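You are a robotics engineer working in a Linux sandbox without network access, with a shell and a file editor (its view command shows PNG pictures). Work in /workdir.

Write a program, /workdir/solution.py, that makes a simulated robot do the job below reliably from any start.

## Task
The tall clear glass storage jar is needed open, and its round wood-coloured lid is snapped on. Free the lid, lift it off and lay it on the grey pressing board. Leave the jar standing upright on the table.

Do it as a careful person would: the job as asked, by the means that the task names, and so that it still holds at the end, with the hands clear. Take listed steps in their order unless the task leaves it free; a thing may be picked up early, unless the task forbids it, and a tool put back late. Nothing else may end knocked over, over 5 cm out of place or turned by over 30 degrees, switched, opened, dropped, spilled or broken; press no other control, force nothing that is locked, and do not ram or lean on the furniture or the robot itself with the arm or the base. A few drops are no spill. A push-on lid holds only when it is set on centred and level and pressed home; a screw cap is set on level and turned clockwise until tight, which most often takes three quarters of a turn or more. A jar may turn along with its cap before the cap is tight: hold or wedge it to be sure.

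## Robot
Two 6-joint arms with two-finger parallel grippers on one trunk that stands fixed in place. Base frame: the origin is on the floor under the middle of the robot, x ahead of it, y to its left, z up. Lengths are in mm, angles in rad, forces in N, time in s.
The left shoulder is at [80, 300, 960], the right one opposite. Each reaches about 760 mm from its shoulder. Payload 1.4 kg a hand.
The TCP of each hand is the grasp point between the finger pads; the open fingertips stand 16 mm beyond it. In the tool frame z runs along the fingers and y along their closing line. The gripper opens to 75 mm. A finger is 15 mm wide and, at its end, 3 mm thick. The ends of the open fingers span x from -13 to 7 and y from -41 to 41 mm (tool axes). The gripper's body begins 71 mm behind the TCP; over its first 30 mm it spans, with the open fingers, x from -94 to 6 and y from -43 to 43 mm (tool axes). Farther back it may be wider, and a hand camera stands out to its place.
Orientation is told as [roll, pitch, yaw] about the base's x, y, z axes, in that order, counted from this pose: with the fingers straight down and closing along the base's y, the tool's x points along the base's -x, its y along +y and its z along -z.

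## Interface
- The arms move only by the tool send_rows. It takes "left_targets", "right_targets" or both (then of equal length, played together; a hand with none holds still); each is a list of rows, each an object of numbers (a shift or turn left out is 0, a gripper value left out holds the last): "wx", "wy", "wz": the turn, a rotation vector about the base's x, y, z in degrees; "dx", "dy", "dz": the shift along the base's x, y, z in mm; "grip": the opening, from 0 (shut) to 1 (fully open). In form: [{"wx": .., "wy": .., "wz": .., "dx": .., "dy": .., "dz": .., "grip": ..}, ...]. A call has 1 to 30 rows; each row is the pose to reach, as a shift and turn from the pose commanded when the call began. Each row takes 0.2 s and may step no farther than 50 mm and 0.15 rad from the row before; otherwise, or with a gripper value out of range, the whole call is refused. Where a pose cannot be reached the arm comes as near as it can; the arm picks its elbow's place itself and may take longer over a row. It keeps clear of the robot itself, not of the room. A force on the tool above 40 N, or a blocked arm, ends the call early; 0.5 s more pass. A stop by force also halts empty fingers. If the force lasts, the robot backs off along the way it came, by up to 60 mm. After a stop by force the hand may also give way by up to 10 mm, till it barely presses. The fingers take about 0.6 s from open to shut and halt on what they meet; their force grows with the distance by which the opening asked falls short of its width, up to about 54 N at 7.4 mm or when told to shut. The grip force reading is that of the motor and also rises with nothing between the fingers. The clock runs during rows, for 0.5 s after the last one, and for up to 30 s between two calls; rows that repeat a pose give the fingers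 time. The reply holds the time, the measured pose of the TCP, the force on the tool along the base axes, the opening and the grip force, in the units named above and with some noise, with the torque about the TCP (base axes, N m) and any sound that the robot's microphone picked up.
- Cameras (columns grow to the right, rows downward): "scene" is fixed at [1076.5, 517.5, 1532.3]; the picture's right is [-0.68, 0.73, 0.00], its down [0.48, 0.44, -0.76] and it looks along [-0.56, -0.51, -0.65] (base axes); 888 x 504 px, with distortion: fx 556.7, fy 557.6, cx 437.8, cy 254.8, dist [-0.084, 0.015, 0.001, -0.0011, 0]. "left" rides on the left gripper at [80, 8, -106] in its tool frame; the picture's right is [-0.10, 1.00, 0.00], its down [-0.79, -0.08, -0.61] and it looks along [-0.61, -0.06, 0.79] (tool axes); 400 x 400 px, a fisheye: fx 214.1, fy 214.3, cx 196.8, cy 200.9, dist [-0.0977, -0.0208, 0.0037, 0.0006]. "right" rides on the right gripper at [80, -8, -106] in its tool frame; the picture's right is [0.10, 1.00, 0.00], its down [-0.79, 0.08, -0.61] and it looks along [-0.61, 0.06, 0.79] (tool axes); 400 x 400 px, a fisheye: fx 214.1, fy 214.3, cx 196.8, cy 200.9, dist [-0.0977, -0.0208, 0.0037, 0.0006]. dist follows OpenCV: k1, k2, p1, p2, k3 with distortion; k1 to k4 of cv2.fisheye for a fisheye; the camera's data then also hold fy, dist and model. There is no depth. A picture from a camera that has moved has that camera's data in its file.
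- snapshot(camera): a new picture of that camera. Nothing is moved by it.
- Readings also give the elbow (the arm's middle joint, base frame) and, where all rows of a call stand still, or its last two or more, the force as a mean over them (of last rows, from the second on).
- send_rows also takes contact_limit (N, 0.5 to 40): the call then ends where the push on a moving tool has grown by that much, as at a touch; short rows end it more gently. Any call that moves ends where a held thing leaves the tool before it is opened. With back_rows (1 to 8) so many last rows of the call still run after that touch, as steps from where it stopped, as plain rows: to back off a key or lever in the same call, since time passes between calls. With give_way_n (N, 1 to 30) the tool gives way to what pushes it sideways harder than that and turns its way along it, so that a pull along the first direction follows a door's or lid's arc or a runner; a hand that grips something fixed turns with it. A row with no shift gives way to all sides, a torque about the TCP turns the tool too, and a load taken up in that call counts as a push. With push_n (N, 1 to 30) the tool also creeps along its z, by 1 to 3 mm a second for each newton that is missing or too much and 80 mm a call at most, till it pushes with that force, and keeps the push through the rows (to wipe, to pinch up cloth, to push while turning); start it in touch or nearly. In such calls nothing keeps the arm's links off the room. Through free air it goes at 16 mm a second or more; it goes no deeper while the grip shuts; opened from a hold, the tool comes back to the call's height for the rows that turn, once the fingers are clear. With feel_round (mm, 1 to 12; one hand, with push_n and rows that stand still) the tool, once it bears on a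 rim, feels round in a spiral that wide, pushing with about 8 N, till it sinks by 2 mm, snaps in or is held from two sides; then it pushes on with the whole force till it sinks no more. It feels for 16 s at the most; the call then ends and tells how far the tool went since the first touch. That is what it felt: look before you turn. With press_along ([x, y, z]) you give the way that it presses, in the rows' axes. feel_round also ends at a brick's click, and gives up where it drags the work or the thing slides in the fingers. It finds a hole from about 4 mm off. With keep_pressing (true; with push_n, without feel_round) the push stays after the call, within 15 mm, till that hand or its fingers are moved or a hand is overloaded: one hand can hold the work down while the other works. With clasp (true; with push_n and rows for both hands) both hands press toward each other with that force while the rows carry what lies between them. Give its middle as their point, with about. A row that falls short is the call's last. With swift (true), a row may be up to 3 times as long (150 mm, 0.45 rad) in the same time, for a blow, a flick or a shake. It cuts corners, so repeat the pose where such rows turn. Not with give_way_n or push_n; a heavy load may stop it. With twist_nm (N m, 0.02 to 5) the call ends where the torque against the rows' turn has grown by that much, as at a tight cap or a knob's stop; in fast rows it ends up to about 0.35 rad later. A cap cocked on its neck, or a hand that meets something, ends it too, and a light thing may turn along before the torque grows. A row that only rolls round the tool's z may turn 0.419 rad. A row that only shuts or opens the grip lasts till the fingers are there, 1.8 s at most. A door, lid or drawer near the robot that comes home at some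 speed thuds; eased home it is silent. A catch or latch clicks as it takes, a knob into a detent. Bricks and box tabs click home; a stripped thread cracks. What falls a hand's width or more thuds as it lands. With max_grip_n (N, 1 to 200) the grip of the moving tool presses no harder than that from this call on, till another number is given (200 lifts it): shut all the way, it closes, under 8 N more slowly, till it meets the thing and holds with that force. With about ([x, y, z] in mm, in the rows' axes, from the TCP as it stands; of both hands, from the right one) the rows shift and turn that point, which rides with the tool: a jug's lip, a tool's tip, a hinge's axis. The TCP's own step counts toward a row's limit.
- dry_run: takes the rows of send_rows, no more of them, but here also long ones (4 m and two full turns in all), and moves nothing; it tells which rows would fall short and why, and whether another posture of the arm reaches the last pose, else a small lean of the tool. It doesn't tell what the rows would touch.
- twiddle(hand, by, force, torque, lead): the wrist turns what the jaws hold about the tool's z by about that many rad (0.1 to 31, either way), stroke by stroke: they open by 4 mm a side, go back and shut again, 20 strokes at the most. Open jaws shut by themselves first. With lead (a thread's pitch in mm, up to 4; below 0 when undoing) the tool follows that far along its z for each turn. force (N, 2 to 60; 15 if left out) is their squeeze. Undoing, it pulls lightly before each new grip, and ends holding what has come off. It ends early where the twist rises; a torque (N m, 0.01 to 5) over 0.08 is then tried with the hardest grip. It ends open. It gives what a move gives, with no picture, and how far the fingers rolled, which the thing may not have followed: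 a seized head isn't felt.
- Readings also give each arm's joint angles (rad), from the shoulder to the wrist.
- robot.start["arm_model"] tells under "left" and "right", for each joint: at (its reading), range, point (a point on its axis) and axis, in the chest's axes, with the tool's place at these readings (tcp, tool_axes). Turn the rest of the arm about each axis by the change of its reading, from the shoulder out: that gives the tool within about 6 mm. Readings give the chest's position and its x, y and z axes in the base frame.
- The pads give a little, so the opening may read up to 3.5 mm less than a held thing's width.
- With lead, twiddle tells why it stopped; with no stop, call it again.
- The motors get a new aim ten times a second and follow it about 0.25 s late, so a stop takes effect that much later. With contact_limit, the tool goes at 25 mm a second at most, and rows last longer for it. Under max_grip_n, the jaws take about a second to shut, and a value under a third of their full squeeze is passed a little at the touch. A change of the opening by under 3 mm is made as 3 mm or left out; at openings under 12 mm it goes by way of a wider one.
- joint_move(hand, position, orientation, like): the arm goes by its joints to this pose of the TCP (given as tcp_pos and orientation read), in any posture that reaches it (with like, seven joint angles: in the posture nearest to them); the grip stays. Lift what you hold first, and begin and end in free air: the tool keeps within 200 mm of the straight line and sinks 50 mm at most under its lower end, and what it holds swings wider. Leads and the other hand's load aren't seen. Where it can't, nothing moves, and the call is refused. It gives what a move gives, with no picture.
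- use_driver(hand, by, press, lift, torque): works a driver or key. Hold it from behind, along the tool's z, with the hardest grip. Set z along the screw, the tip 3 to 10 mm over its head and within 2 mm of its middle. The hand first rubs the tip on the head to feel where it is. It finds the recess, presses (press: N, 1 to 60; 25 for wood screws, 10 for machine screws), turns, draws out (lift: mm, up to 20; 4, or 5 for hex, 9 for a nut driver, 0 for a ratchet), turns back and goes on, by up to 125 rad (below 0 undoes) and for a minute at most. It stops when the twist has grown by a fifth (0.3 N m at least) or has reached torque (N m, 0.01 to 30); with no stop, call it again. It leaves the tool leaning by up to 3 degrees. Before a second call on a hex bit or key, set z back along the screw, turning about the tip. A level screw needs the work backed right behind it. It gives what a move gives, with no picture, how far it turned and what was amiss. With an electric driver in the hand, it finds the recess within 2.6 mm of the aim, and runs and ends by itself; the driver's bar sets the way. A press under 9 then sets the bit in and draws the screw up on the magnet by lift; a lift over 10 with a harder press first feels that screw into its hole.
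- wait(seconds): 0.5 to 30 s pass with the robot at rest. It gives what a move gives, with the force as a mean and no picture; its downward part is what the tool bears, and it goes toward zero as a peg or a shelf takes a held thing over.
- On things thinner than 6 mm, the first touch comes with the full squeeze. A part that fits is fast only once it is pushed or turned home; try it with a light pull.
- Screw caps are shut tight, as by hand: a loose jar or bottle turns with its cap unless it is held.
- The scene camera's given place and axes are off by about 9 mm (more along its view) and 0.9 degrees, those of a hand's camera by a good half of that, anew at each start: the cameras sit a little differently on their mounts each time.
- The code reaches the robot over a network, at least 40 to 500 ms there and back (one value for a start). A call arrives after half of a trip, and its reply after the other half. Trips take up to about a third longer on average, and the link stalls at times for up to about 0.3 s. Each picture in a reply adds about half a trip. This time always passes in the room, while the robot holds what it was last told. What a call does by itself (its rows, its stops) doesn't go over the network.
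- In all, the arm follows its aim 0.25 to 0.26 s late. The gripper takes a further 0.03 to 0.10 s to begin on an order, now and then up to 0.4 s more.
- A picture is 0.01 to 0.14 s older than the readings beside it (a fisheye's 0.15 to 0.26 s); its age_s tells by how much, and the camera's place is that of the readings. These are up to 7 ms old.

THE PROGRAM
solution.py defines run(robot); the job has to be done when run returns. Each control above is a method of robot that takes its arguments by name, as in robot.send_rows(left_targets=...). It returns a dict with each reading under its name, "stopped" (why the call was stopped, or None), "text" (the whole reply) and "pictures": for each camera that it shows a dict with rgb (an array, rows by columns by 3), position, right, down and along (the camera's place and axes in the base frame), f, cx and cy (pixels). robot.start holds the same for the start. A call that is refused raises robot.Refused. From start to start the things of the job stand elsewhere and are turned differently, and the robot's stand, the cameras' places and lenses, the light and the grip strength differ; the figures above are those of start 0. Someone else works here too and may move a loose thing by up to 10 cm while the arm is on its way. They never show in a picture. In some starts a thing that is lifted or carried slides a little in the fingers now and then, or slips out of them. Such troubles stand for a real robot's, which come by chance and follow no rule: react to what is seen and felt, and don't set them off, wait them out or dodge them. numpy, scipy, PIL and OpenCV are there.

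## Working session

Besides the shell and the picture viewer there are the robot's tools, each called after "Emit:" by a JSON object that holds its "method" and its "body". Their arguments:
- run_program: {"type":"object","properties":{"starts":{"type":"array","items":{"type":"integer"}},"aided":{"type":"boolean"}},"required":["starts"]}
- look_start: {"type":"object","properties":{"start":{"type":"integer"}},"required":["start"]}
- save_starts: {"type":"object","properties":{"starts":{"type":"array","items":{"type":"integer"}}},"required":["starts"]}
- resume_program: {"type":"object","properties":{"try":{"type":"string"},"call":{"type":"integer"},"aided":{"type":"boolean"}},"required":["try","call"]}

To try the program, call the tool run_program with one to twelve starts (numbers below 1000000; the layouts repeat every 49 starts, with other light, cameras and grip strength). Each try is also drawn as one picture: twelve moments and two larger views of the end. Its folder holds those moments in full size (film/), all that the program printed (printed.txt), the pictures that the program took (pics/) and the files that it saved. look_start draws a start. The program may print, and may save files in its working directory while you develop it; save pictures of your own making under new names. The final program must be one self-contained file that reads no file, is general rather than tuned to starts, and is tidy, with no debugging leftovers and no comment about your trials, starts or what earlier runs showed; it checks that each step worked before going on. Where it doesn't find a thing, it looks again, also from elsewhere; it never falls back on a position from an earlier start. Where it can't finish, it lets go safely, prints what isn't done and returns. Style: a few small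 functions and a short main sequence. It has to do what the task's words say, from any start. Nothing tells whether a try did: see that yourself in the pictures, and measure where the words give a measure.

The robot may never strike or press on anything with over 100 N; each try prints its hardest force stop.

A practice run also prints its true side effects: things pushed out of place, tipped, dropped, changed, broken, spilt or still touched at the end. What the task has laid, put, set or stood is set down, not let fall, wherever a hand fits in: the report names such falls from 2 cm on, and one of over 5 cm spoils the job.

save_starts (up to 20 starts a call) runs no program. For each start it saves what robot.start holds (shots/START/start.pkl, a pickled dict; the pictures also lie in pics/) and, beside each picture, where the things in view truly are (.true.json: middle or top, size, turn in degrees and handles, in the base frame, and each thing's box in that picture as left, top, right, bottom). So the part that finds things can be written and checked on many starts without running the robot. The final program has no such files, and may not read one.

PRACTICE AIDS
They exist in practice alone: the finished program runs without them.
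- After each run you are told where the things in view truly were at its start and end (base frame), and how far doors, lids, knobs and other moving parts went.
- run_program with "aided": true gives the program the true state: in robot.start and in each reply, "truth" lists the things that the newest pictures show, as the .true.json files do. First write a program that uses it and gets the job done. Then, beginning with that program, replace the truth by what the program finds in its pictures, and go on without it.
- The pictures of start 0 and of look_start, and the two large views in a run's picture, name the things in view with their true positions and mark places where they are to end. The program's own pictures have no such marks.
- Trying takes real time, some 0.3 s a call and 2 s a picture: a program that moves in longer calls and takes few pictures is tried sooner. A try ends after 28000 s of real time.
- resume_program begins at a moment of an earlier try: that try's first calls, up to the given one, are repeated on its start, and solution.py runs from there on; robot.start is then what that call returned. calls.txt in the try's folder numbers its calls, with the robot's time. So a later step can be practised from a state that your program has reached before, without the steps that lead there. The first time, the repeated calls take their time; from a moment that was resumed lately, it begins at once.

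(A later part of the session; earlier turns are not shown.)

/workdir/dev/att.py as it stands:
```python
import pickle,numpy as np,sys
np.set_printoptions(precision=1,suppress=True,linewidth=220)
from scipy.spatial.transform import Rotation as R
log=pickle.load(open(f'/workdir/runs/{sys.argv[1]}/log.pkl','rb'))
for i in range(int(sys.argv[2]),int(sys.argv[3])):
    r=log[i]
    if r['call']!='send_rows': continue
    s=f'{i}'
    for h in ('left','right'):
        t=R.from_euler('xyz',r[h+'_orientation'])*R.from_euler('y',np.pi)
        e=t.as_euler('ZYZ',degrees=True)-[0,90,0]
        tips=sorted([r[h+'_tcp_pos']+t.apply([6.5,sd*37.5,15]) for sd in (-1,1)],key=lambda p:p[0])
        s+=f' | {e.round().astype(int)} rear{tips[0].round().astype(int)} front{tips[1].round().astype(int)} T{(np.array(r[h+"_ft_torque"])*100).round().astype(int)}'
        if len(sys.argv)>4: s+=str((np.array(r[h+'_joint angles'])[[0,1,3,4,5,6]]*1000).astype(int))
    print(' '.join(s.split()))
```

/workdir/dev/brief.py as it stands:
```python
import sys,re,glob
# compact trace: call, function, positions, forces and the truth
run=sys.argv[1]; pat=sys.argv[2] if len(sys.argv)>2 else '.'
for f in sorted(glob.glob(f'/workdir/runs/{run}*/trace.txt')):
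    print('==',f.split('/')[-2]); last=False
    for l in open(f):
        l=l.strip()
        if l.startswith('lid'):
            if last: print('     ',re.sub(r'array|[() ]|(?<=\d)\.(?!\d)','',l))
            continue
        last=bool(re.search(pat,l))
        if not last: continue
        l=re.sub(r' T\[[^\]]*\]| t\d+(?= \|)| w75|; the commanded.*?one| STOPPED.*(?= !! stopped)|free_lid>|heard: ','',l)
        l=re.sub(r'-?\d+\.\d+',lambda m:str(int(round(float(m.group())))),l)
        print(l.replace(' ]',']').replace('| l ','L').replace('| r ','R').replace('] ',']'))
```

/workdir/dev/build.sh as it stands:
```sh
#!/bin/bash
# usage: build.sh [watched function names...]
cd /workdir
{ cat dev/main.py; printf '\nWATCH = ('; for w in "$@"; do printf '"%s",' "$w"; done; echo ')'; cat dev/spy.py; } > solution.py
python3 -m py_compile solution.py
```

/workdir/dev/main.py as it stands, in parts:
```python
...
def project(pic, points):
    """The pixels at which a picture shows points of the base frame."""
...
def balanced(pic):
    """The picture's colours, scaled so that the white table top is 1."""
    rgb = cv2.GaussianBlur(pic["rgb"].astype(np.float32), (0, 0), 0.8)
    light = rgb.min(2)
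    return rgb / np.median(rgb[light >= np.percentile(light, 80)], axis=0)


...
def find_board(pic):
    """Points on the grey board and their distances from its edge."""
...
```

Emit:
{"method": "run_program", "body": {"starts": [107,108,109,110,111,112,113,114,115,116,117,118]}}

```text
start 107: the program ran to its end; ended at 95 s after 76 calls; force stops 0; side effects: none; picture: runs/021_start107/film.png
truly, at the start (base frame, mm): glass storage jar middle [526.0, -25.0, 832.0], turned 7.0 degrees; pressing board top [767.0, 134.0, 761.0], turned 90.0 degrees; lid middle [526.0, -25.0, 917.0], turned 7.0 degrees
truly, at the end (base frame, mm): glass storage jar middle [527.0, -25.0, 832.0], turned 8.0 degrees; pressing board top [766.0, 134.0, 761.0], turned 90.0 degrees
truly, parts that move: accessory drawer slides from 0 (shut) to 56 (open) mm: 0 at the start, 0 to 0 on the way, 0 at the end; presser foot slides from 0 (shut) to 9 (open) mm: 1 at the start, 1 to 1 on the way, 1 at the end; iron heat dial turns from 0 (shut) to 270 (open) degrees: 0 at the start, 0 to 0 on the way, 0 at the end; spray bottle trigger turns from 0 (shut) to 20 (open) degrees: -0 at the start, -0 to -0 on the way, -0 at the end
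The lid lies on the board.

start 108: the program ran to its end; ended at 96 s after 78 calls; force stops 0; side effects: none; picture: runs/021_start108/film.png
truly, at the start (base frame, mm): glass storage jar middle [371.0, -51.0, 832.0], turned 2.0 degrees; pressing board top [754.0, 125.0, 761.0], turned -95.0 degrees; lid middle [371.0, -51.0, 917.0], turned 2.0 degrees
truly, at the end (base frame, mm): glass storage jar middle [371.0, -49.0, 832.0], turned 1.0 degrees; pressing board top [754.0, 125.0, 761.0], turned -95.0 degrees
truly, parts that move: iron heat dial turns from 0 (shut) to 270 (open) degrees: 0 at the start, 0 to 0 on the way, 0 at the end
The lid lies on the board.

start 109: the program ran to its end; ended at 127 s after 73 calls; force stops 0; side effects: none; picture: runs/021_start109/film.png
truly, at the start (base frame, mm): glass storage jar middle [462.0, -39.0, 832.0], turned -63.0 degrees; pressing board top [801.0, 92.0, 761.0], turned -90.0 degrees; lid middle [462.0, -39.0, 917.0], turned -63.0 degrees
truly, at the end (base frame, mm): glass storage jar middle [461.0, -37.0, 832.0], turned -65.0 degrees; pressing board top [801.0, 92.0, 761.0], turned -90.0 degrees
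un(spy)
    ~~~~^^^^^
  File "solution.py", line 383, in run
    raise Unfinished("the lid lies on the table")
<run_path>.Unfinished: the lid lies on the table

start 110: the program ran to its end; ended at 127 s after 75 calls; force stops 0; side effects: none; picture: runs/021_start110/film.png
truly, at the start (base frame, mm): glass storage jar middle [485.0, 51.0, 832.0], turned 172.0 degrees; pressing board top [766.0, 104.0, 761.0], turned -89.0 degrees; lid middle [485.0, 51.0, 917.0], turned 172.0 degrees
truly, at the end (base frame, mm): glass storage jar middle [486.0, 52.0, 832.0], turned 171.0 degrees; pressing board top [766.0, 104.0, 761.0], turned -89.0 degrees
truly, parts that move: iron heat dial turns from 0 (shut) to 270 (open) degrees: 0 at the start, 0 to 0 on the way, 0 at the end; spray bottle trigger turns from 0 (shut) to 20 (open) degrees: -0 at the start, -0 to -0 on the way, -0 at the end
The lid lies on the board.

start 111: the program ran to its end; ended at 98 s after 72 calls; force stops 0; side effects: none; picture: runs/021_start111/film.png
truly, at the start (base frame, mm): glass storage jar middle [477.0, -92.0, 832.0], turned -34.0 degrees; pressing board top [751.0, 194.0, 761.0], turned -93.0 degrees; lid middle [477.0, -92.0, 917.0], turned -34.0 degrees
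truly, at the end (base frame, mm): glass storage jar middle [477.0, -91.0, 832.0], turned -34.0 degrees; pressing board top [751.0, 194.0, 761.0], turned -93.0 degrees
truly, parts that move: accessory drawer slides from 0 (shut) to 56 (open) mm: 0 at the start, 0 to 0 on the way, 0 at the end; presser foot slides from 0 (shut) to 9 (open) mm: 1 at the start, 1 to 1 on the way, 1 at the end; iron heat dial turns from 0 (shut) to 270 (open) degrees: 0 at the start, 0 to 0 on the way, 0 at the end
The lid lies on the board.

start 112: the program ran to its end; ended at 107 s after 73 calls; force stops 0; side effects: none; picture: runs/021_start112/film.png
truly, at the start (base frame, mm): glass storage jar middle [437.0, -43.0, 832.0], turned -116.0 degrees; pressing board top [688.0, 103.0, 761.0], turned -95.0 degrees; lid middle [437.0, -43.0, 917.0], turned -116.0 degrees
truly, at the end (base frame, mm): glass storage jar middle [437.0, -44.0, 832.0], turned -116.0 degrees; pressing board top [688.0, 103.0, 761.0], turned -95.0 degrees
truly, parts that move: accessory drawer slides from 0 (shut) to 56 (open) mm: 0 at the start, 0 to 0 on the way, 0 at the end; iron heat dial turns from 0 (shut) to 270 (open) degrees: 0 at the start, 0 to 0 on the way, 0 at the end; spray bottle trigger turns from 0 (shut) to 20 (open) degrees: -0 at the start, -0 to -0 on the way, -0 at the end
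The lid lies on the board.

start 113: the program ran to its end; ended at 83 s after 56 calls; force stops 0; side effects: jar was pushed out of place; picture: runs/021_start113/film.png
truly, at the start (base frame, mm): glass storage jar middle [351.0, -100.0, 832.0], turned 167.0 degrees; pressing board top [669.0, 70.0, 761.0], turned 174.0 degrees; lid middle [351.0, -100.0, 917.0], turned 167.0 degrees
truly, at the end (base frame, mm): glass storage jar middle [340.0, -73.0, 832.0], turned 123.0 degrees; pressing board top [669.0, 70.0, 761.0], turned 174.0 degrees; lid middle [347.0, -60.0, 927.0], turned 75.0 degrees
          ~~~~~~^^^^^^
  File "solution.py", line 364, in locate
    raise Unfinished("the lid is not in sight")
<run_path>.Unfinished: the lid is not in sight

start 114: the program ran to its end; ended at 100 s after 79 calls; force stops 0; side effects: none; picture: runs/021_start114/film.png
truly, at the start (base frame, mm): glass storage jar middle [396.0, 78.0, 832.0], turned 36.0 degrees; pressing board top [749.0, 153.0, 761.0], turned 0.0 degrees; lid middle [396.0, 78.0, 917.0], turned 36.0 degrees; accessory drawer middle [686.0, -417.0, 778.0], slid to 0.0 (shut 0.0, open 56.0); lower basket panel middle [764.0, -307.0, 821.0], its own corners [[646.0, -210.0, 789.0], [652.0, -414.0, 832.0], [885.0, -406.0, 837.0], [853.0, -264.0, 770.0]], 89% lying open; upper basket panel middle [764.0, -306.0, 822.0], its own corners [[646.0, -209.0, 789.0], [652.0, -413.0, 833.0], [885.0, -404.0, 839.0], [857.0, -258.0, 762.0]], 89% lying open; reverse button middle [762.0, -437.0, 968.0], slid to -0.0 (shut 0.0, open 2.0); start and stop button middle [767.0, -440.0, 936.0], slid to -0.0 (shut 0.0, open 2.0); needle up and down button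 middle [759.0, -437.0, 989.0], slid to -0.0 (shut 0.0, open 2.0); presser foot middle [805.0, -399.0, 852.0], slid to 1.0 (shut 0.0, open 9.0); speed slider middle [753.0, -494.0, 1004.0], slid to 0.0 (shut 0.0, open 42.0)
truly, at the end (base frame, mm): glass storage jar middle [393.0, 76.0, 832.0], turned 36.0 degrees; pressing board top [749.0, 153.0, 761.0], turned 0.0 degrees
truly, parts that move: accessory drawer slides from 0 (shut) to 56 (open) mm: 0 at the start, 0 to 0 on the way, 0 at the end; reverse button slides from 0 (shut) to 2 (open) mm: -0 at the start, -0 to -0 on the way, -0 at the end; start and stop button slides from 0 (shut) to 2 (open) mm: -0 at the start, -0 to -0 on the way, -0 at the end; needle up and down button slides from 0 (shut) to 2 (open) mm: -0 at the start, -0 to -0 on the way, -0 at the end; presser foot slides from 0 (shut) to 9 (open) mm: 1 at the start, 1 to 1 on the way, 1 at the end; speed slider slides from 0 (shut) to 42 (open) mm: 0 at the start, 0 to 0 on the way, 0 at the end; iron heat dial turns from 0 (shut) to 270 (open) degrees: 0 at the start, 0 to 0 on the way, 0 at the end; spray bottle trigger turns from 0 (shut) to 20 (open) degrees: -0 at the start, -0 to -0 on the way, -0 at the end
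The lid lies on the board.

start 115: the program ran to its end; ended at 96 s after 73 calls; force stops 0; side effects: none; picture: runs/021_start115/film.png
truly, at the start (base frame, mm): glass storage jar middle [448.0, -139.0, 832.0], turned 151.0 degrees; pressing board top [663.0, 176.0, 761.0], turned 175.0 degrees; lid middle [448.0, -139.0, 917.0], turned 151.0 degrees
truly, at the end (base frame, mm): glass storage jar middle [450.0, -140.0, 832.0], turned 150.0 degrees; pressing board top [663.0, 176.0, 761.0], turned 175.0 degrees; lid middle [599.0, 155.0, 775.0], turned 158.0 degrees
truly, parts that move: accessory drawer slides from 0 (shut) to 56 (open) mm: 0 at the start, 0 to 0 on the way, 0 at the end; presser foot slides from 0 (shut) to 9 (open) mm: 1 at the start, 1 to 1 on the way, 1 at the end; iron heat dial turns from 0 (shut) to 270 (open) degrees: 0 at the start, 0 to 0 on the way, 0 at the end
The lid lies on the board.

start 116: the program ran to its end; ended at 101 s after 70 calls; force stops 0; side effects: none; picture: runs/021_start116/film.png
truly, at the start (base frame, mm): glass storage jar middle [362.0, 67.0, 832.0], turned 10.0 degrees; pressing board top [679.0, 202.0, 761.0], turned 179.0 degrees; lid middle [362.0, 67.0, 917.0], turned 10.0 degrees
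truly, at the end (base frame, mm): glass storage jar middle [362.0, 68.0, 832.0], turned 11.0 degrees; pressing board top [679.0, 202.0, 761.0], turned 179.0 degrees; lid middle [607.0, 238.0, 775.0], turned 19.0 degrees; accessory drawer middle [636.0, -367.0, 778.0], slid to 0.0 (shut 0.0, open 56.0)
truly, parts that move: speed slider slides from 0 (shut) to 42 (open) mm: 0 at the start, 0 to 0 on the way, 0 at the end; accessory drawer slides from 0 (shut) to 56 (open) mm: 0 at the start, 0 to 0 on the way, 0 at the end; iron heat dial turns from 0 (shut) to 270 (open) degrees: 0 at the start, 0 to 0 on the way, 0 at the end; spray bottle trigger turns from 0 (shut) to 20 (open) degrees: -0 at the start, -0 to -0 on the way, -0 at the end
The lid lies on the board.

start 117: the program ran to its end; ended at 151 s after 114 calls; force stops 0; side effects: none; picture: runs/021_start117/film.png
truly, at the start (base frame, mm): glass storage jar middle [379.0, 66.0, 832.0], turned 122.0 degrees; pressing board top [689.0, 192.0, 761.0], turned 81.0 degrees; lid middle [379.0, 66.0, 917.0], turned 122.0 degrees; accessory drawer middle [636.0, -367.0, 778.0], slid to 0.0 (shut 0.0, open 56.0); lower basket panel middle [714.0, -257.0, 821.0], its own corners [[596.0, -160.0, 789.0], [602.0, -364.0, 832.0], [835.0, -356.0, 837.0], [803.0, -214.0, 770.0]], 89% lying open; upper basket panel middle [714.0, -256.0, 822.0], its own corners [[596.0, -159.0, 789.0], [602.0, -363.0, 833.0], [835.0, -354.0, 839.0], [807.0, -208.0, 762.0]], 89% lying open; speed slider middle [703.0, -444.0, 1004.0], slid to 0.0 (shut 0.0, open 42.0); presser foot middle [755.0, -349.0, 852.0], slid to 1.0 (shut 0.0, open 9.0); sewing machine middle [707.0, -463.0, 920.0], turned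 -90.0 degrees; stitch length dial middle [665.0, -611.0, 900.0], turned to 60.0 degrees (shut 0.0, open 120.0); stitch dial middle [683.0, -611.0, 984.0], turned to 0.0 degrees (shut 0.0, open 120.0)
truly, at the end (base frame, mm): glass storage jar middle [383.0, 70.0, 832.0], turned 120.0 degrees; pressing board top [688.0, 192.0, 761.0], turned 81.0 degrees; accessory drawer middle [636.0, -367.0, 778.0], slid to 0.0 (shut 0.0, open 56.0)
truly, parts that move: accessory drawer slides from 0 (shut) to 56 (open) mm: 0 at the start, 0 to 0 on the way, 0 at the end; speed slider slides from 0 (shut) to 42 (open) mm: 0 at the start, 0 to 0 on the way, 0 at the end; presser foot slides from 0 (shut) to 9 (open) mm: 1 at the start, 1 to 1 on the way, 1 at the end; stitch length dial turns from 0 (shut) to 120 (open) degrees: 60 at the start, 60 to 60 on the way, 60 at the end; stitch dial turns from 0 (shut) to 120 (open) degrees: 0 at the start, 0 to 0 on the way, 0 at the end; iron heat dial turns from 0 (shut) to 270 (open) degrees: 0 at the start, 0 to 0 on the way, 0 at the end; spray bottle trigger turns from 0 (shut) to 20 (open) degrees: -0 at the start, -0 to -0 on the way, -0 at the end
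The lid lies on the board.

start 118: the program ran to its end; ended at 97 s after 72 calls; force stops 0; side effects: none; picture: runs/021_start118/film.png
truly, at the start (base frame, mm): glass storage jar middle [490.0, -116.0, 832.0], turned 170.0 degrees; pressing board top [740.0, 104.0, 761.0], turned -88.0 degrees; lid middle [490.0, -116.0, 917.0], turned 170.0 degrees
truly, at the end (base frame, mm): glass storage jar middle [490.0, -114.0, 832.0], turned 168.0 degrees; pressing board top [739.0, 104.0, 761.0], turned -88.0 degrees
truly, parts that move: accessory drawer slides from 0 (shut) to 56 (open) mm: 0 at the start, 0 to 0 on the way, 0 at the end; speed slider slides from 0 (shut) to 42 (open) mm: 0 at the start, 0 to 0 on the way, 0 at the end
The lid lies on the board.
```

View /workdir/runs/021_start113/film.png

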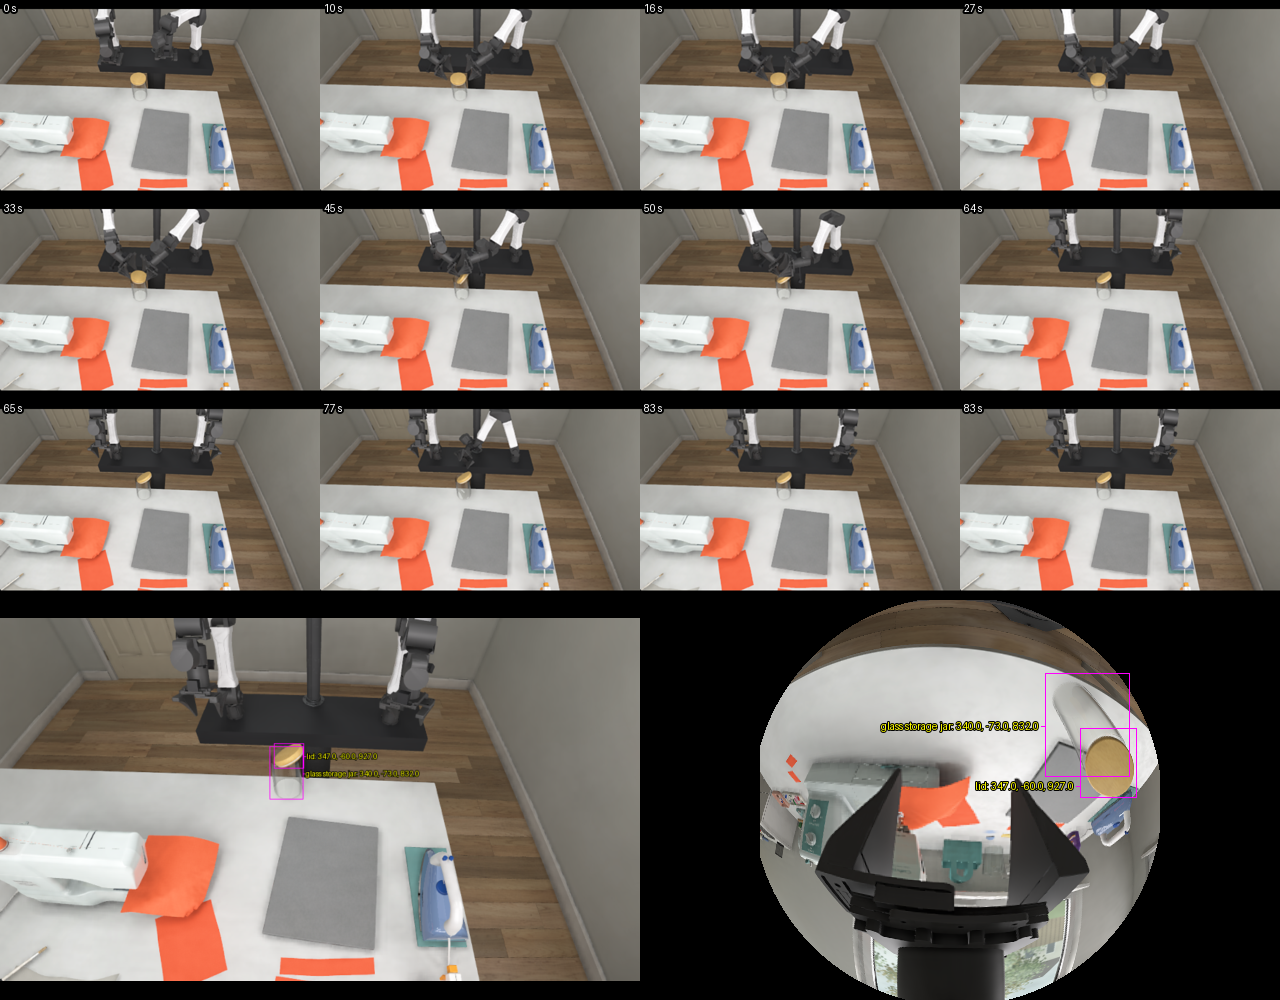

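```bash
cd /workdir; python3 dev/brief.py 021_start113 '.' | cut -c1-170
```

```text
== 021_start113
1 park Ld[0 0 6]p[265 68 1025]F[2 -2 0]Rd[0 0 4]p[316 -236 1029]F[-3 -2 -3]
2 park>go Ld[26 232 22]p[292 298 1050]F[4 1 4]Rd[-24 -64 17]p[291 -299 1048]F[2 0 2]
3 calibrate SNAP left
4 calibrate SNAP right
5 locate SNAP scene
      lid[401.6,-88.7,978.5],[-0,-0]
6 line_up>go Ld[20 -309 -30]p[313 -7 1024]F[1 0 2]Rd[21 109 -28]p[312 -191 1021]F[1 0 3]
7 line_up SNAP left
      lid[352.3,-100.4,924.4],[-0.6,-0.4]
8 line_up SNAP right
      lid[353.6,-96.4,928],[1,-3.2]
9 line_up>go Ld[15 -26 -87]p[328 -35 939]F[0 0 5]Rd[13 27 -84]p[326 -164 939]F[-1 -1 1]
10 line_up>go Ld[0 2 -2]p[327 -34 935]F[0 0 3]Rd[-2 -1 -2]p[325 -164 934]F[3 -1 1]
11 line_up>go Ld[1 0 1]p[328 -34 936]F[1 -1 1]Rd[0 -0 3]p[324 -164 936]F[0 0 -1]
12 line_up SNAP left
      lid[352.2,-102.1,922.4],[0,0]
13 line_up SNAP right
      lid[347.3,-99,926.3],[0,0.4]
14 clasp>go Ld[8 -9 -3]p[332 -39 929]F[-2 4 0]Rd[7 6 1]p[326 -159 935]F[-3 -1 0]
15 clasp>go Ld[3 -7 4]p[336 -46 932]F[-2 2 0]Rd[5 4 2]p[330 -156 937]F[-4 -2 -2]
16 clasp>go Ld[-1 -3 0]p[336 -49 934]F[-2 3 -1]Rd[1 3 0]p[331 -152 937]F[-3 -1 -1]
17 clasp>go Ld[0 -3 -1]p[336 -52 933]F[-3 2 0]Rd[0 3 0]p[332 -149 937]F[-2 0 -2]
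18 clasp>go Ld[0 -3 0]p[336 -55 934]F[-3 4 0]Rd[-2 3 0]p[332 -146 938]F[0 -2 0]
19 clasp>go Ld[-1 -2 -1]p[336 -57 932]F[-1 3 0]Rd[-1 3 -1]p[331 -143 938]F[3 -1 0]
20 clasp>go Ld[0 -4 1]p[336 -58 930]F[-2 6 1]Rd[-1 2 -1]p[331 -143 936]F[0 -4 1]
21 clasp>go Ld[0 -5 2]p[337 -60 931]F[-2 6 0]Rd[0 6 1]p[332 -142 936]F[0 -4 0]
22 clasp>go Ld[-1 -7 2]p[340 -60 930]F[-4 8 1]Rd[-1 8 1]p[335 -141 935]F[0 -8 2]
23 clasp Ld[-7 -24 18]p[340 -61 931]F[-4 16 4]Rd[-10 18 7]p[335 -139 935]F[-3 -14 4]
24 pull>carry Ld[0 0 7]p[340 -61 932]F[-4 16 1]Rd[0 0 7]p[335 -138 936]F[-3 -12 -1]
25 pull>carry Ld[0 -1 7]p[339 -61 933]F[-3 13 -1]Rd[0 -1 7]p[334 -139 938]F[0 -12 -4]!! pop
26 carry Ld[2 0 18]p[337 -62 940]F[0 11 -4]Rd[2 0 18]p[332 -139 953]F[0 -10 -2]
27 carry Ld[3 -1 11]p[340 -61 947]F[0 11 -4]Rd[3 2 3]p[335 -138 959]F[-3 -11 -2]
28 carry Ld[-6 2 5]p[338 -56 951]F[4 10 -4]Rd[-6 2 -3]p[333 -133 963]F[2 -11 2]
29 carry Ld[-10 1 1]p[329 -52 948]F[4 8 -2]Rd[-10 1 -8]p[324 -130 958]F[3 -12 2]
30 carry Ld[-8 0 4]p[321 -49 948]F[6 8 -2]Rd[-8 2 -3]p[316 -125 956]F[2 -12 3]
31 carry Ld[-6 0 4]p[314 -48 950]F[5 10 -3]Rd[-6 1 -1]p[309 -125 954]F[3 -13 3]
32 carry Ld[-5 3 2]p[311 -60 980]F[0 10 1]Rd[-5 4 1]p[302 -127 944]F[2 -11 0]
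33 carry Ld[0 7 -38]p[310 -94 1004]F[1 3 4]Rd[0 15 2]p[284 -92 954]F[-3 -6 -3]
34 carry Ld[9 12 -64]p[328 -96 977]F[0 4 11]Rd[9 12 -9]p[291 -87 938]F[-3 -8 -2]
35 carry Ld[-3 11 -39]p[334 -96 972]F[0 9 16]Rd[-3 11 7]p[288 -86 931]F[-4 -12 -7]
36 carry Ld[-5 11 -36]p[344 -91 963]F[1 8 20]Rd[-5 11 14]p[280 -81 932]F[-2 -10 -8]
37 unclasp Ld[46 -36 126]p[347 -90 970]F[-2 6 1]Rd[-7 -30 -46]p[280 -83 932]F[-5 -3 -1]
38 unclasp Ld[-3 30 5]p[343 -66 969]F[2 -2 -1]Rd[-3 -30 5]p[283 -109 940]F[1 2 -1]
39 free_lid SNAP left
      lid[350,-66,937.6],[0,0]
40 free_lid SNAP right
      lid[346.6,-54.8,932.6],[-0,-0]
41 park Ld[0 0 61]p[341 -64 1023]F[-1 0 -2]Rd[0 0 90]p[280 -110 1026]F[0 0 -2]
42 park>go Ld[-50 364 23]p[292 296 1052]F[-1 -1 -2]Rd[11 -190 20]p[292 -298 1049]F[-2 1 -3]
43 SNAP scene
44 take_lid>line_up>go Ld[-44 -314 -25]p[250 -13 1032]F[1 0 2]
45 take_lid>line_up SNAP left
      lid[348.1,-61.7,933.9],[29,-17]
46 take_lid>line_up>go Ld[-24 -44 6]p[226 -56 1031]F[1 4 0]
47 take_lid>line_up SNAP left
      lid[314.5,-112.8,922.7],[0.8,0.5]
48 take_lid>line_up>go Ld[-5 -4 -15]p[221 -60 1018]F[1 3 -1]
49 take_lid>line_up SNAP left
      lid[318.6,-109.6,919],[-0.1,-0.2]
50 take_lid>line_up>go Ld[18 -7 -101]p[229 -71 951]F[-2 -1 4]
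51 take_lid>line_up>go Ld[10 4 -34]p[229 -70 951]F[-2 -1 2]
52 take_lid>line_up>go Ld[10 4 -34]p[229 -70 951]F[-1 0 2]
53 take_lid>line_up SNAP left
      lid[337.9,-78.9,900.1],[0,0]
54 park Ld[0 0 79]p[229 -66 1021]F[1 1 -2]Rd[0 0 0]p[292 -298 1050]F[-3 -1 -2]
55 park>go Ld[62 366 26]p[292 300 1050]F[-2 0 -3]Rd[-1 -2 -3]p[291 -302 1048]F[1 1 2]
56 locate SNAP scene
      lidNone
```

```bash
cd /workdir && python3 dev/att.py 021_start113 20 38 j; python3 - <<'E'
import pickle,numpy as np
log=pickle.load(open('/workdir/runs/021_start113/log.pkl','rb'))
print(log[0]['arm_model']['left']['range']); print(log[0]['arm_model']['right']['range'])
print(log[32]['text'])
E
ls runs/021_start113/film
```

```text
20 | [-70 32 0] rear[304 -80 917] front[374 -54 917] T[-8 0 -7][ 812 152 2175 -164 1229 -222] | [68 30 -3] rear[ 300 -121 921] front[ 370 -147 924] T[ 1 6 13][ 201 -279 2505 162 768 -702]
21 | [-69 32 0] rear[305 -81 917] front[375 -55 918] T[-11 -5 -4][ 815 155 2166 -157 1241 -220] | [68 31 -3] rear[ 301 -120 921] front[ 371 -147 924] T[6 3 0][ 206 -279 2506 159 778 -695]
22 | [-68 32 1] rear[308 -82 917] front[378 -55 917] T[-13 -6 -11][ 817 164 2154 -148 1255 -220] | [66 31 -3] rear[ 304 -118 920] front[ 374 -146 923] T[ 5 13 8][ 222 -278 2508 134 810 -670]
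23 | [-68 32 1] rear[309 -84 917] front[378 -56 918] T[-13 -6 -10][ 819 168 2145 -143 1257 -218] | [66 31 -3] rear[ 304 -116 920] front[ 374 -144 924] T[ 6 9 10][ 229 -278 2510 122 815 -660]
24 | [-68 33 0] rear[308 -83 918] front[378 -55 918] T[-10 -13 -5][ 819 168 2136 -124 1258 -220] | [66 31 -3] rear[ 304 -116 921] front[ 374 -144 924] T[ 7 -16 7][ 232 -278 2508 127 819 -660]
25 | [-69 34 0] rear[307 -83 919] front[377 -56 919] T[-12 -15 1][ 822 166 2117 -89 1260 -216] | [66 32 -3] rear[ 303 -116 923] front[ 372 -144 926] T[ 4 -16 1][ 236 -283 2491 164 827 -658]
26 | [-69 35 -1] rear[305 -83 927] front[375 -56 926] T[-16 -1 3][ 824 164 2066 -7 1260 -209] | [67 33 -2] rear[ 302 -117 938] front[ 371 -145 940] T[-15 -12 -18][ 236 -302 2429 262 829 -660]
27 | [-69 36 -1] rear[308 -82 933] front[378 -55 932] T[-13 -2 -4][ 819 164 2025 51 1262 -213] | [67 32 -2] rear[ 304 -115 944] front[ 374 -143 946] T[-10 -5 -6][ 237 -300 2410 271 826 -658]
28 | [-69 37 -1] rear[306 -77 938] front[376 -49 936] T[-11 -6 -4][ 819 141 2028 82 1272 -213] | [67 31 -3] rear[ 302 -111 948] front[ 372 -138 951] T[-15 1 -5][ 255 -316 2416 255 827 -644]
29 | [-68 38 0] rear[297 -74 934] front[366 -45 934] T[ -5 -11 3][ 840 119 2053 93 1304 -211] | [67 30 -3] rear[ 293 -107 944] front[ 363 -134 947] T[-2 2 -8][ 271 -353 2471 206 829 -616]
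30 | [-68 39 0] rear[289 -70 934] front[358 -41 933] T[ 4 -12 3][ 855 99 2063 122 1323 -206] | [68 30 -2] rear[ 285 -103 942] front[ 355 -130 944] T[ 6 9 -2][ 291 -377 2501 188 834 -592]
31 | [-67 40 0] rear[283 -69 935] front[352 -41 935] T[14 -5 5][ 871 84 2065 143 1340 -201] | [68 30 -2] rear[ 278 -103 940] front[ 348 -130 942] T[ 7 -2 -5][ 302 -405 2525 188 841 -579]
32 | [-68 34 1] rear[280 -82 966] front[349 -54 967] T[ 33 -12 32][ 888 24 2073 86 1330 -187] | [66 33 -1] rear[ 272 -104 930] front[ 340 -134 931] T[ 15 0 -25][ 330 -419 2552 194 904 -545]
33 | [-73 20 2] rear[ 278 -116 991] front[350 -95 993] T[ -6 32 -19][ 899 37 2154 -239 1225 -171] | [75 28 0] rear[251 -72 941] front[323 -92 941] T[ 46 -38 21][ 422 -405 2557 119 819 -518]
34 | [-73 14 4] rear[ 297 -119 964] front[369 -98 970] T[ -4 57 -37][ 852 140 2279 -590 1162 -175] | [74 30 1] rear[258 -68 925] front[330 -88 924] T[ 51 -50 19][ 447 -333 2559 65 862 -504]
35 | [-73 7 7] rear[ 303 -119 960] front[374 -98 969] T[ -7 51 -59][ 834 204 2370 -880 1138 -178] | [73 33 1] rear[255 -65 918] front[327 -88 917] T[ 75 -55 34][ 487 -330 2557 79 932 -478]
36 | [-71 1 11] rear[ 315 -117 949] front[384 -93 963] T[ 64 73 -48][ 819 304 2433 -1143 1152 -195] | [73 36 3] rear[247 -61 920] front[318 -84 917] T[ 26 -62 4][ 541 -332 2520 152 995 -436]
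37 | [-70 0 11] rear[ 319 -116 956] front[388 -91 971] T[ -9 5 -24][ 815 293 2431 -1154 1162 -195] | [73 36 3] rear[247 -63 919] front[318 -87 917] T[ 25 -15 6][ 536 -332 2513 173 997 -449]
[[-2.58309, 3.01942], [-1.53589, 2.05949], [0.0, 0.0], [0.03491, 3.05433], [-1.53589, 1.53589], [0.03491, 3.10669], [-2.05949, 2.05949]]
[[-2.58309, 3.01942], [-1.53589, 2.05949], [0.0, 0.0], [0.03491, 3.05433], [-1.53589, 1.53589], [0.03491, 3.10669], [-2.05949, 2.05949]]
clock: 38.7
left_tcp_pos: [311.1, -59.9, 980.1]
left_orientation: [0.03, -0.977, -1.216]
left_force: [-0.5, 10.3, 0.7]
left_ft_torque: [0.33, -0.12, 0.32]
left_gripper_width: 75.0
left_finger_force: 0.5
left_joint angles: [0.888, 0.024, 0.0, 2.073, 0.086, 1.33, -0.187]
left_elbow: [77.2, 279.2, 1224.3]
right_tcp_pos: [302.2, -127.1, 943.8]
right_orientation: [-0.025, -1.0, 1.185]
right_force: [2.4, -10.6, -0.5]
right_ft_torque: [0.15, 0.0, -0.25]
right_gripper_width: 75.0
right_finger_force: 0.4
right_joint angles: [0.33, -0.419, 0.0, 2.552, 0.194, 0.904, -0.545]
right_elbow: [-23.1, -328.0, 1201.0]
left joints allow a turn about the tool's z of: [1.92, -2.269]
right joints allow a turn about the tool's z of: [2.793, -1.571]
chest position: [0.1, 0.1, 960.0]
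chest axes: [[1.0, 0.0, 0.0], [0.0, 1.0, 0.0], [0.0, 0.0, 1.0]]
00_0s.png
01_10s.png
02_16s.png
03_27s.png
04_33s.png
05_45s.png
06_50s.png
07_64s.png
08_65s.png
09_77s.png
10_83s.png
11_83s.png
```

```bash
cd /workdir && python3 dev/brief.py 021_start117 '.' | cut -c1-150 | sed -n '5,75p'
```

```text
4 calibrate SNAP right
5 locate SNAP scene
      lid[384.1,32.8,955.4],[-0,-0]
6 line_up>go Ld[31 -152 -28]p[323 149 1021]F[-3 0 -2]Rd[34 269 -27]p[323 -33 1021]F[0 -1 1]
7 line_up SNAP left
      lid[378.2,61.9,925],[-3.3,-0.2]
8 line_up SNAP right
      lid[384.4,71.4,926.6],[-0.1,-4.1]
9 line_up>go Ld[23 8 -2]p[342 156 1013]F[-3 -2 -2]Rd[22 15 0]p[341 -20 1014]F[-2 -2 -3]
10 line_up SNAP left
      lid[379.6,69.4,919.7],[0.2,0.2]
11 line_up SNAP right
      lid[378.2,70.8,923.6],[-0.3,-0.1]
12 line_up>go Ld[14 -21 -80]p[360 135 941]F[1 1 2]Rd[13 25 -77]p[358 8 946]F[0 -2 2]
13 line_up>go Ld[-4 0 -8]p[358 134 934]F[0 1 2]Rd[-4 -3 -9]p[356 6 939]F[0 -2 1]
14 line_up>go Ld[-2 1 0]p[356 136 932]F[1 0 0]Rd[-2 -1 -1]p[355 6 936]F[2 0 2]
15 line_up SNAP left
      lid[378.3,66.5,921.7],[0,-0]
16 line_up SNAP right
      lid[378.9,72,924.3],[0,0]
17 clasp>go Ld[6 -10 1]p[356 127 929]F[-3 0 0]Rd[8 7 -2]p[358 11 929]F[-3 -3 0]
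18 clasp>go Ld[6 -4 3]p[362 123 932]F[-3 1 0]Rd[5 5 6]p[363 15 935]F[-2 -3 1]
19 clasp>go Ld[0 -4 0]p[362 120 932]F[-3 1 -1]Rd[0 3 0]p[361 18 934]F[-2 -2 1]
20 clasp>go Ld[0 -3 0]p[362 117 933]F[-4 0 0]Rd[1 3 0]p[362 21 933]F[-2 -3 -1]
21 clasp>go Ld[-1 -3 -1]p[361 114 933]F[-2 2 1]Rd[0 4 1]p[363 26 937]F[-1 -2 0]
22 clasp>go Ld[0 -3 -1]p[360 110 930]F[-2 1 -1]Rd[0 2 -2]p[363 26 936]F[-2 -3 1]
23 clasp>go Ld[1 -3 2]p[362 111 930]F[-3 3 0]Rd[0 4 -2]p[364 28 937]F[-3 -6 2]
24 clasp>go Ld[0 -6 2]p[364 110 930]F[-5 5 0]Rd[-2 6 -2]p[367 29 936]F[-4 -8 3]
25 clasp>go Ld[-2 -8 2]p[366 109 930]F[-3 10 4]Rd[-4 8 -1]p[368 30 936]F[-5 -12 3]
26 clasp Ld[-10 -19 8]p[366 108 930]F[-7 17 5]Rd[-9 24 16]p[370 32 937]F[-5 -18 5]
27 pull>carry Ld[0 0 7]p[367 108 931]F[-5 14 -2]Rd[0 0 7]p[370 32 937]F[-4 -18 2]
28 pull>carry Ld[0 0 7]p[366 108 932]F[-2 13 -3]Rd[0 0 7]p[369 32 938]F[-3 -15 0]
29 pull>carry Ld[1 1 6]p[364 108 935]F[0 11 -4]Rd[1 1 8]p[367 32 940]F[-2 -13 0]!! pop
30 carry Ld[2 -1 16]p[358 81 969]F[1 1 -2]Rd[2 1 17]p[350 61 965]F[-2 -3 -2]
31 carry Ld[16 -1 -19]p[372 74 965]F[-3 2 1]Rd[16 0 -9]p[360 64 961]F[-4 -5 -2]
32 carry Ld[3 1 -16]p[380 74 955]F[0 1 2]Rd[3 1 -5]p[365 66 957]F[-3 -4 0]
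33 carry Ld[-10 3 -7]p[373 76 947]F[4 1 2]Rd[-10 3 -1]p[356 70 953]F[3 0 -1]
34 carry Ld[-9 1 2]p[364 78 948]F[4 1 1]Rd[-9 1 4]p[346 72 954]F[4 1 -1]!! snap
35 carry Ld[-7 1 1]p[358 78 949]F[4 1 2]Rd[-7 1 2]p[340 72 956]F[3 3 -2]
36 carry Ld[-7 3 -1]p[350 81 948]F[3 1 1]Rd[-7 3 0]p[331 75 956]F[2 1 0]
37 carry Ld[-6 1 1]p[345 83 948]F[4 0 1]Rd[-6 1 0]p[326 77 958]F[2 1 0]
38 carry Ld[-1 -1 -9]p[345 83 945]F[0 2 3]Rd[-1 -1 -12]p[325 78 954]F[0 -2 1]
39 carry Ld[-1 -1 -6]p[347 82 944]F[1 2 3]Rd[-1 -1 -8]p[326 78 952]F[0 -2 2]
40 carry Ld[-2 -1 -5]p[348 80 942]F[1 4 5]Rd[-2 -1 -6]p[326 78 950]F[0 -2 3]
41 carry Ld[-3 0 -4]p[349 80 942]F[2 3 4]Rd[-3 0 -4]p[324 80 949]F[0 -2 3]
42 unclasp Ld[22 -3 24]p[351 79 942]F[-2 0 0]Rd[2 0 4]p[325 80 949]F[-2 -2 0]
43 unclasp Ld[-3 30 5]p[348 107 945]F[1 -1 -3]Rd[-3 -30 5]p[323 55 954]F[2 3 0]
44 free_lid SNAP left
      lid[381.5,73.2,925.4],[-0,-0]
45 free_lid SNAP right
      lid[384.6,74.6,925.9],[0,0]
46 park Ld[0 0 85]p[346 108 1029]F[-1 0 -2]Rd[0 0 76]p[322 53 1023]F[-1 0 -5]
47 park>go Ld[-55 192 17]p[292 300 1050]F[-2 1 -4]Rd[-31 -353 23]p[291 -300 1051]F[0 2 -2]
48 locate SNAP scene
      lid[386.3,37.9,956.1],[-0,-0]
49 line_up>go Ld[34 -146 -29]p[326 155 1022]F[1 1 2]Rd[34 275 -30]p[327 -30 1025]F[0 0 2]
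50 line_up SNAP left
      lid[381.6,71.8,920.8],[-0.2,-0.3]
51 line_up SNAP right
      lid[380.8,77.2,923.8],[0.7,-0.3]
52 line_up>go Ld[22 6 -4]p[350 160 1020]F[0 -1 1]Rd[21 16 -4]p[346 -14 1017]F[-1 -1 1]
53 line_up SNAP left
      lid[381.6,76.4,921.5],[0.7,0.1]
54 line_up SNAP right
      lid[380.7,74.7,923.5],[-0.6,0.2]
55 line_up>go Ld[8 -19 -84]p[358 141 938]F[1 2 2]Rd[11 23 -79]p[359 13 944]F[0 -1 2]
56 line_up>go Ld[0 0 -2]p[358 141 936]F[0 1 2]Rd[-2 -3 -6]p[357 10 937]F[0 -1 1]
57 line_up SNAP left
      lid[381.2,70.4,923],[0,-0]
58 line_up SNAP right
      lid[381.6,77,925.2],[0,0]
```

```bash
cd /workdir && cat > dev/sq.py <<'E'
import pickle,numpy as np,sys,glob
from scipy.spatial.transform import Rotation as R
def tip(r,h):
    t=R.from_euler('xyz',r[h+'_orientation'])*R.from_euler('y',np.pi); return np.array(r[h+'_tcp_pos'])+t.apply([6.5,0,15])
for pre in sys.argv[1:]:
  for f in sorted(glob.glob(f'/workdir/runs/{pre}*/log.pkl')):
    log=pickle.load(open(f,'rb')); rows=[]; o=None
    for i,r in enumerate(log):
        if r.get('call')!='send_rows': continue
        st=[s.split(':')[0] for s in r['stack']]
        if 'unclasp' in st and rows: break
        if st[-1]=='clasp' or 'carry' in st:
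            l,rr=tip(r,'left'),tip(r,'right')
            if o is None: o=(l,rr)
            lid=[t for t in (log[i+1].get('truth') or []) if t['name']=='lid'] if log[i+1]['call']=='snapshot' else []
            rows.append(((r['left_force'][1]-r['right_force'][1])/2,(l[2]-o[0][2])-(rr[2]-o[1][2]),(r['left_ft_torque'][2]-r['right_ft_torque'][2])*50,(l[1]-rr[1])-(o[0][1]-o[1][1]),'P' if 'heard: pop' in r['text'] else '',lid[0]['tilt'] if lid else None))
    print(f.split('/')[-2][4:],'F',' '.join('%.0f%s'%(x[0],x[4]) for x in rows),'| dz',' '.join('%.0f'%x[1] for x in rows),'| T',' '.join('%.0f'%x[2] for x in rows),'| gap %.0f %.0f'%(min(x[3] for x in rows),max(x[3] for x in rows)) if rows else '', '| tilt %s'%max(x[5] or 0 for x in rows) if rows and rows[-1][5] is not None else '')
E
python3 dev/sq.py 020 021 | sed 's/-0 /0 /g'; python3 dev/brief.py 021_start109 'lay_lid|locate' | tail -22 | cut -c1-120
```

```text
start0 F 11 11P 9 9 8 9 8 8 9 8 10 11 | dz 0 -1 -2 -5 -6 -5 -5 -4 -3 -3 0 2 | T 9 1 5 -1 -10 -4 -8 -8 -12 -4 10 6 | gap 0 1 | tilt 5
start1 F 15 14 12P 11 10 10 9 10 9 10 11 11 | dz 0 0 0 0 0 -1 -1 0 -1 -1 -1 -1 | T -11 -18 -5 -10 -12 -19 -14 -15 -15 -8 -10 -10 | gap 0 2 | tilt 3
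start2 F 12 12P 10 10 9 8 9 9 9 9 9 10 | dz 0 0 0 1 3 2 2 2 2 2 1 1 | T 2 8 -6 -2 -8 -6 -11 -6 -6 -2 0 6 | gap 0 1 | tilt 2
start3 F 12 12 11P 11 10 10 9 10 10 9 9 10 10 | dz 0 0 0 -1 -1 -1 0 -1 0 -1 0 0 0 | T 7 6 -4 -14 -9 -9 -11 -12 -12 -14 -14 -15 -7 | gap -1 0 | tilt 3
start4 F 14 12 12P 10 11 10 10 10 9 10 11 11 | dz 0 0 0 0 0 0 0 0 0 1 0 0 | T -10 -4 2 6 -6 -8 -8 -10 -2 -6 -4 0 | gap 0 3 | tilt 2
start5 F 9 11P 10 10 7 7 7 8 8 8 8 11 | dz 0 1 0 0 2 5 6 5 4 5 3 1 | T -1 -5 -6 -8 2 5 -4 -5 -7 -5 8 3 | gap 0 1 | tilt 5
start7 F 12 12 11P 8 9 9 8 7 8 9 11 10 | dz 0 0 0 1 1 0 0 0 0 0 0 0 | T -4 -7 -2 0 5 -6 0 -2 -2 -4 -6 -9 | gap 0 2 | tilt 4
start8 F 11 11 11P 9 9 10 8 9 9 9 10 11 10 | dz 0 0 0 0 0 0 -1 -1 0 0 0 0 0 | T 12 -12 -8 -12 -8 -20 -10 -13 -13 -14 -11 -8 -6 | gap 0 1 | tilt 3
start107 F 11 11 11P 11 11 8 9 9 10 9 9 11 10 | dz 0 0 0 0 -1 -1 -2 -2 -1 -1 -1 -1 -1 | T 7 2 3 -2 -2 -2 4 -8 -6 -10 -6 -8 -5 | gap 0 1 
start108 F 15 13 11 11P 10 10 10 9 10 10 10 11 12 | dz 0 0 0 0 1 1 0 0 0 0 0 0 0 | T -5 -2 0 2 0 0 -2 0 -6 -5 -3 2 4 | gap 0 2 
start109 F 12 11 10 10P 10 9 10 8 9 9 9 10 11 11 | dz 0 0 0 0 0 0 0 0 0 0 0 0 0 0 | T 5 -11 -8 10 -11 -6 -10 -8 -18 -13 -15 -8 -10 -9 | gap 0 1 
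start110 F 12 12 12P 11 11 10 9 9 10 10 10 11 10 | dz 0 0 0 -1 0 0 0 0 1 0 0 1 0 | T -1 -5 4 -5 -2 -6 -4 -2 -9 -10 -4 2 -2 | gap 0 1 
start111 F 14 13P 10 10 10 10 9 9 10 9 10 10 | dz 0 0 0 0 0 -1 -1 -1 -1 -1 -2 -1 | T -4 -10 -7 -9 -8 -12 -5 -8 -14 -9 -6 -4 | gap 0 1 
start112 F 14 13 12 10P 10 10 8 9 10 10 10 10 11 11 | dz 0 0 0 -1 1 0 0 0 0 0 0 0 0 0 | T -12 -12 -10 -2 -10 -6 -6 -6 -13 -11 -10 -6 -6 -8 | gap 0 2 
start113 F 15 14 12P 10 11 11 10 10 11 10 4 6 11 9 | dz 0 0 -1 -8 -8 -9 -7 -6 -2 40 56 47 51 42 | T -10 -6 0 10 1 1 6 2 5 29 -20 -28 -46 -26 | gap -92 1 
start114 F 14 13 11 11P 10 10 10 8 9 10 10 10 10 12 | dz 0 0 0 1 5 5 5 5 4 3 3 2 2 -3 | T -4 -6 0 2 7 2 -2 3 -3 2 -5 2 14 8 | gap 0 1 
start115 F 14 13 11P 11 11 11 10 10 9 9 9 8 11 11 | dz 0 0 -1 -6 -6 -6 -7 -6 -5 -4 -3 1 3 3 | T 0 -3 3 9 -8 -4 -8 -8 -6 -6 2 5 8 3 | gap 0 2 
start116 F 14 12 11P 10 10 10 9 9 10 9 11 11 | dz 0 0 1 0 0 2 1 1 1 1 0 0 | T -2 -4 8 -6 -4 -12 6 -5 -2 -1 4 7 | gap 0 1 
start117 F 18 16 14 12P 2 3 2 0 0 -1 0 -1 2 2 3 2 | dz 0 0 1 1 11 12 6 2 2 1 -1 -3 -2 -1 0 0 | T -12 -10 -1 8 2 -10 -5 -10 -14 -12 -14 -12 -15 -9 -13 -12 | gap -79 1 
start118 F 11 11 11P 10 10 8 8 8 9 8 7 9 11 | dz 0 0 -1 -6 -6 -9 -8 -8 -7 -6 -5 -3 2 | T 6 -1 8 2 0 -2 2 -4 -6 -2 8 8 12 | gap -2 0 
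== 021_start109
5 locate SNAP scene
      lid[511.7,-28.8,965],[-0,-0]
54 lay_lid>go Ld[335 170 21]p[729 146 1018]F[-15 3 -4]w25
55 lay_lid>go Ld[2 2 -164]p[732 146 855]F[-2 0 1]w24
56 lay_lid>touch_down Ld[-0 -0 -7]p[733 146 850]F[0 -1 2]w24
57 lay_lid>touch_down Ld[-0 -0 -7]p[732 146 842]F[-2 0 0]w24
58 lay_lid>touch_down Ld[-0 -0 -7]p[732 146 834]F[-4 1 2]w24
59 lay_lid>touch_down Ld[-0 -0 -7]p[731 147 825]F[1 -1 0]w24
60 lay_lid>touch_down Ld[-0 -0 -7]p[731 147 819]F[-3 1 2]w24
61 lay_lid>touch_down Ld[-0 -0 -7]p[732 146 815]F[-6 2 2]w24
62 lay_lid>touch_down Ld[-0 -0 -7]p[734 146 814]F[-6 2 3]w24
63 lay_lid Ld[0 0 0]p[735 146 812]F[-8 1 2]w52
64 lay_lid>touch_down Ld[-0 -0 -7]p[732 146 799]F[2 -2 0]w52
65 lay_lid>touch_down Ld[-0 -0 -7]p[732 146 794]F[-5 1 3]w52
66 lay_lid>touch_down Ld[-0 -0 -7]p[734 145 794]F[-12 4 5]w52
67 lay_lid>touch_down Ld[-0 -0 -7]p[738 145 793]F[-4 1 4]w52
68 lay_lid>touch_down Ld[-0 -0 -7]p[740 144 793]F[-9 3 6]w52
69 lay_lid Ld[0 0 12]p[740 144 794]F[3 -2 -2]w52
70 lay_lid Ld[-54 12 -0]p[688 158 793]F[1 0 1]w52
73 locate SNAP scene
      lid[780.3,133.3,794.6],[0,0]
```

View /workdir/runs/021_start109/film/11_127s.png

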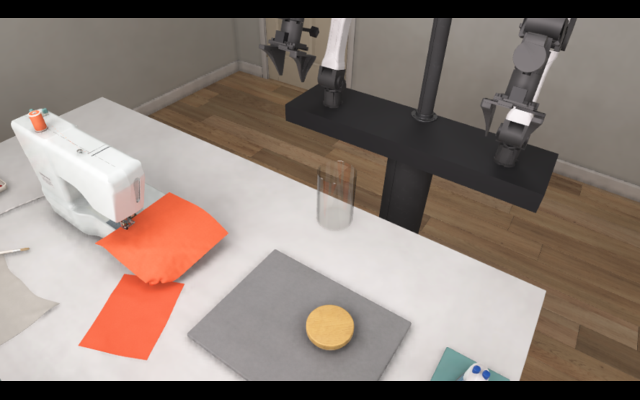

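```bash
cd /workdir && cat > dev/board.py <<'E'
import sys; sys.path.insert(0,'/workdir/dev')
import pickle, numpy as np, cv2
from main import *
ims=[]
for run in sys.argv[1:]:
  log=pickle.load(open(f'/workdir/runs/{run}/log.pkl','rb'))
  for i,r in enumerate(log):
    if r.get('call')=='snapshot' and 'scene' in r['pictures']:
        p=r['pictures']['scene']; pts,m=find_board(p)
        im=p['rgb'][...,::-1].copy()
        for (u,v),mm in zip(project(p,pts),m):
            if mm<6: cv2.circle(im,(int(u),int(v)),1,(0,0,255),-1)
        ims.append(cv2.resize(im,(592,336))); uv=project(p,pts[m.argmax()])[0].astype(int); print(i,len(pts),m.max(),balanced(p)[uv[1],uv[0]])
cv2.imwrite('/workdir/dev/m0.png',np.hstack(ims))
E
python3 dev/board.py 021_start109; dev/build.sh carry unclasp clasp
```

```text
5 4697 155.0 [0.6684385  0.66462475 0.6696852 ]
44 4697 155.0 [0.6738011 0.6699356 0.6741362]
73 3416 140.0 [0.6598652 0.6521826 0.6564115]
```

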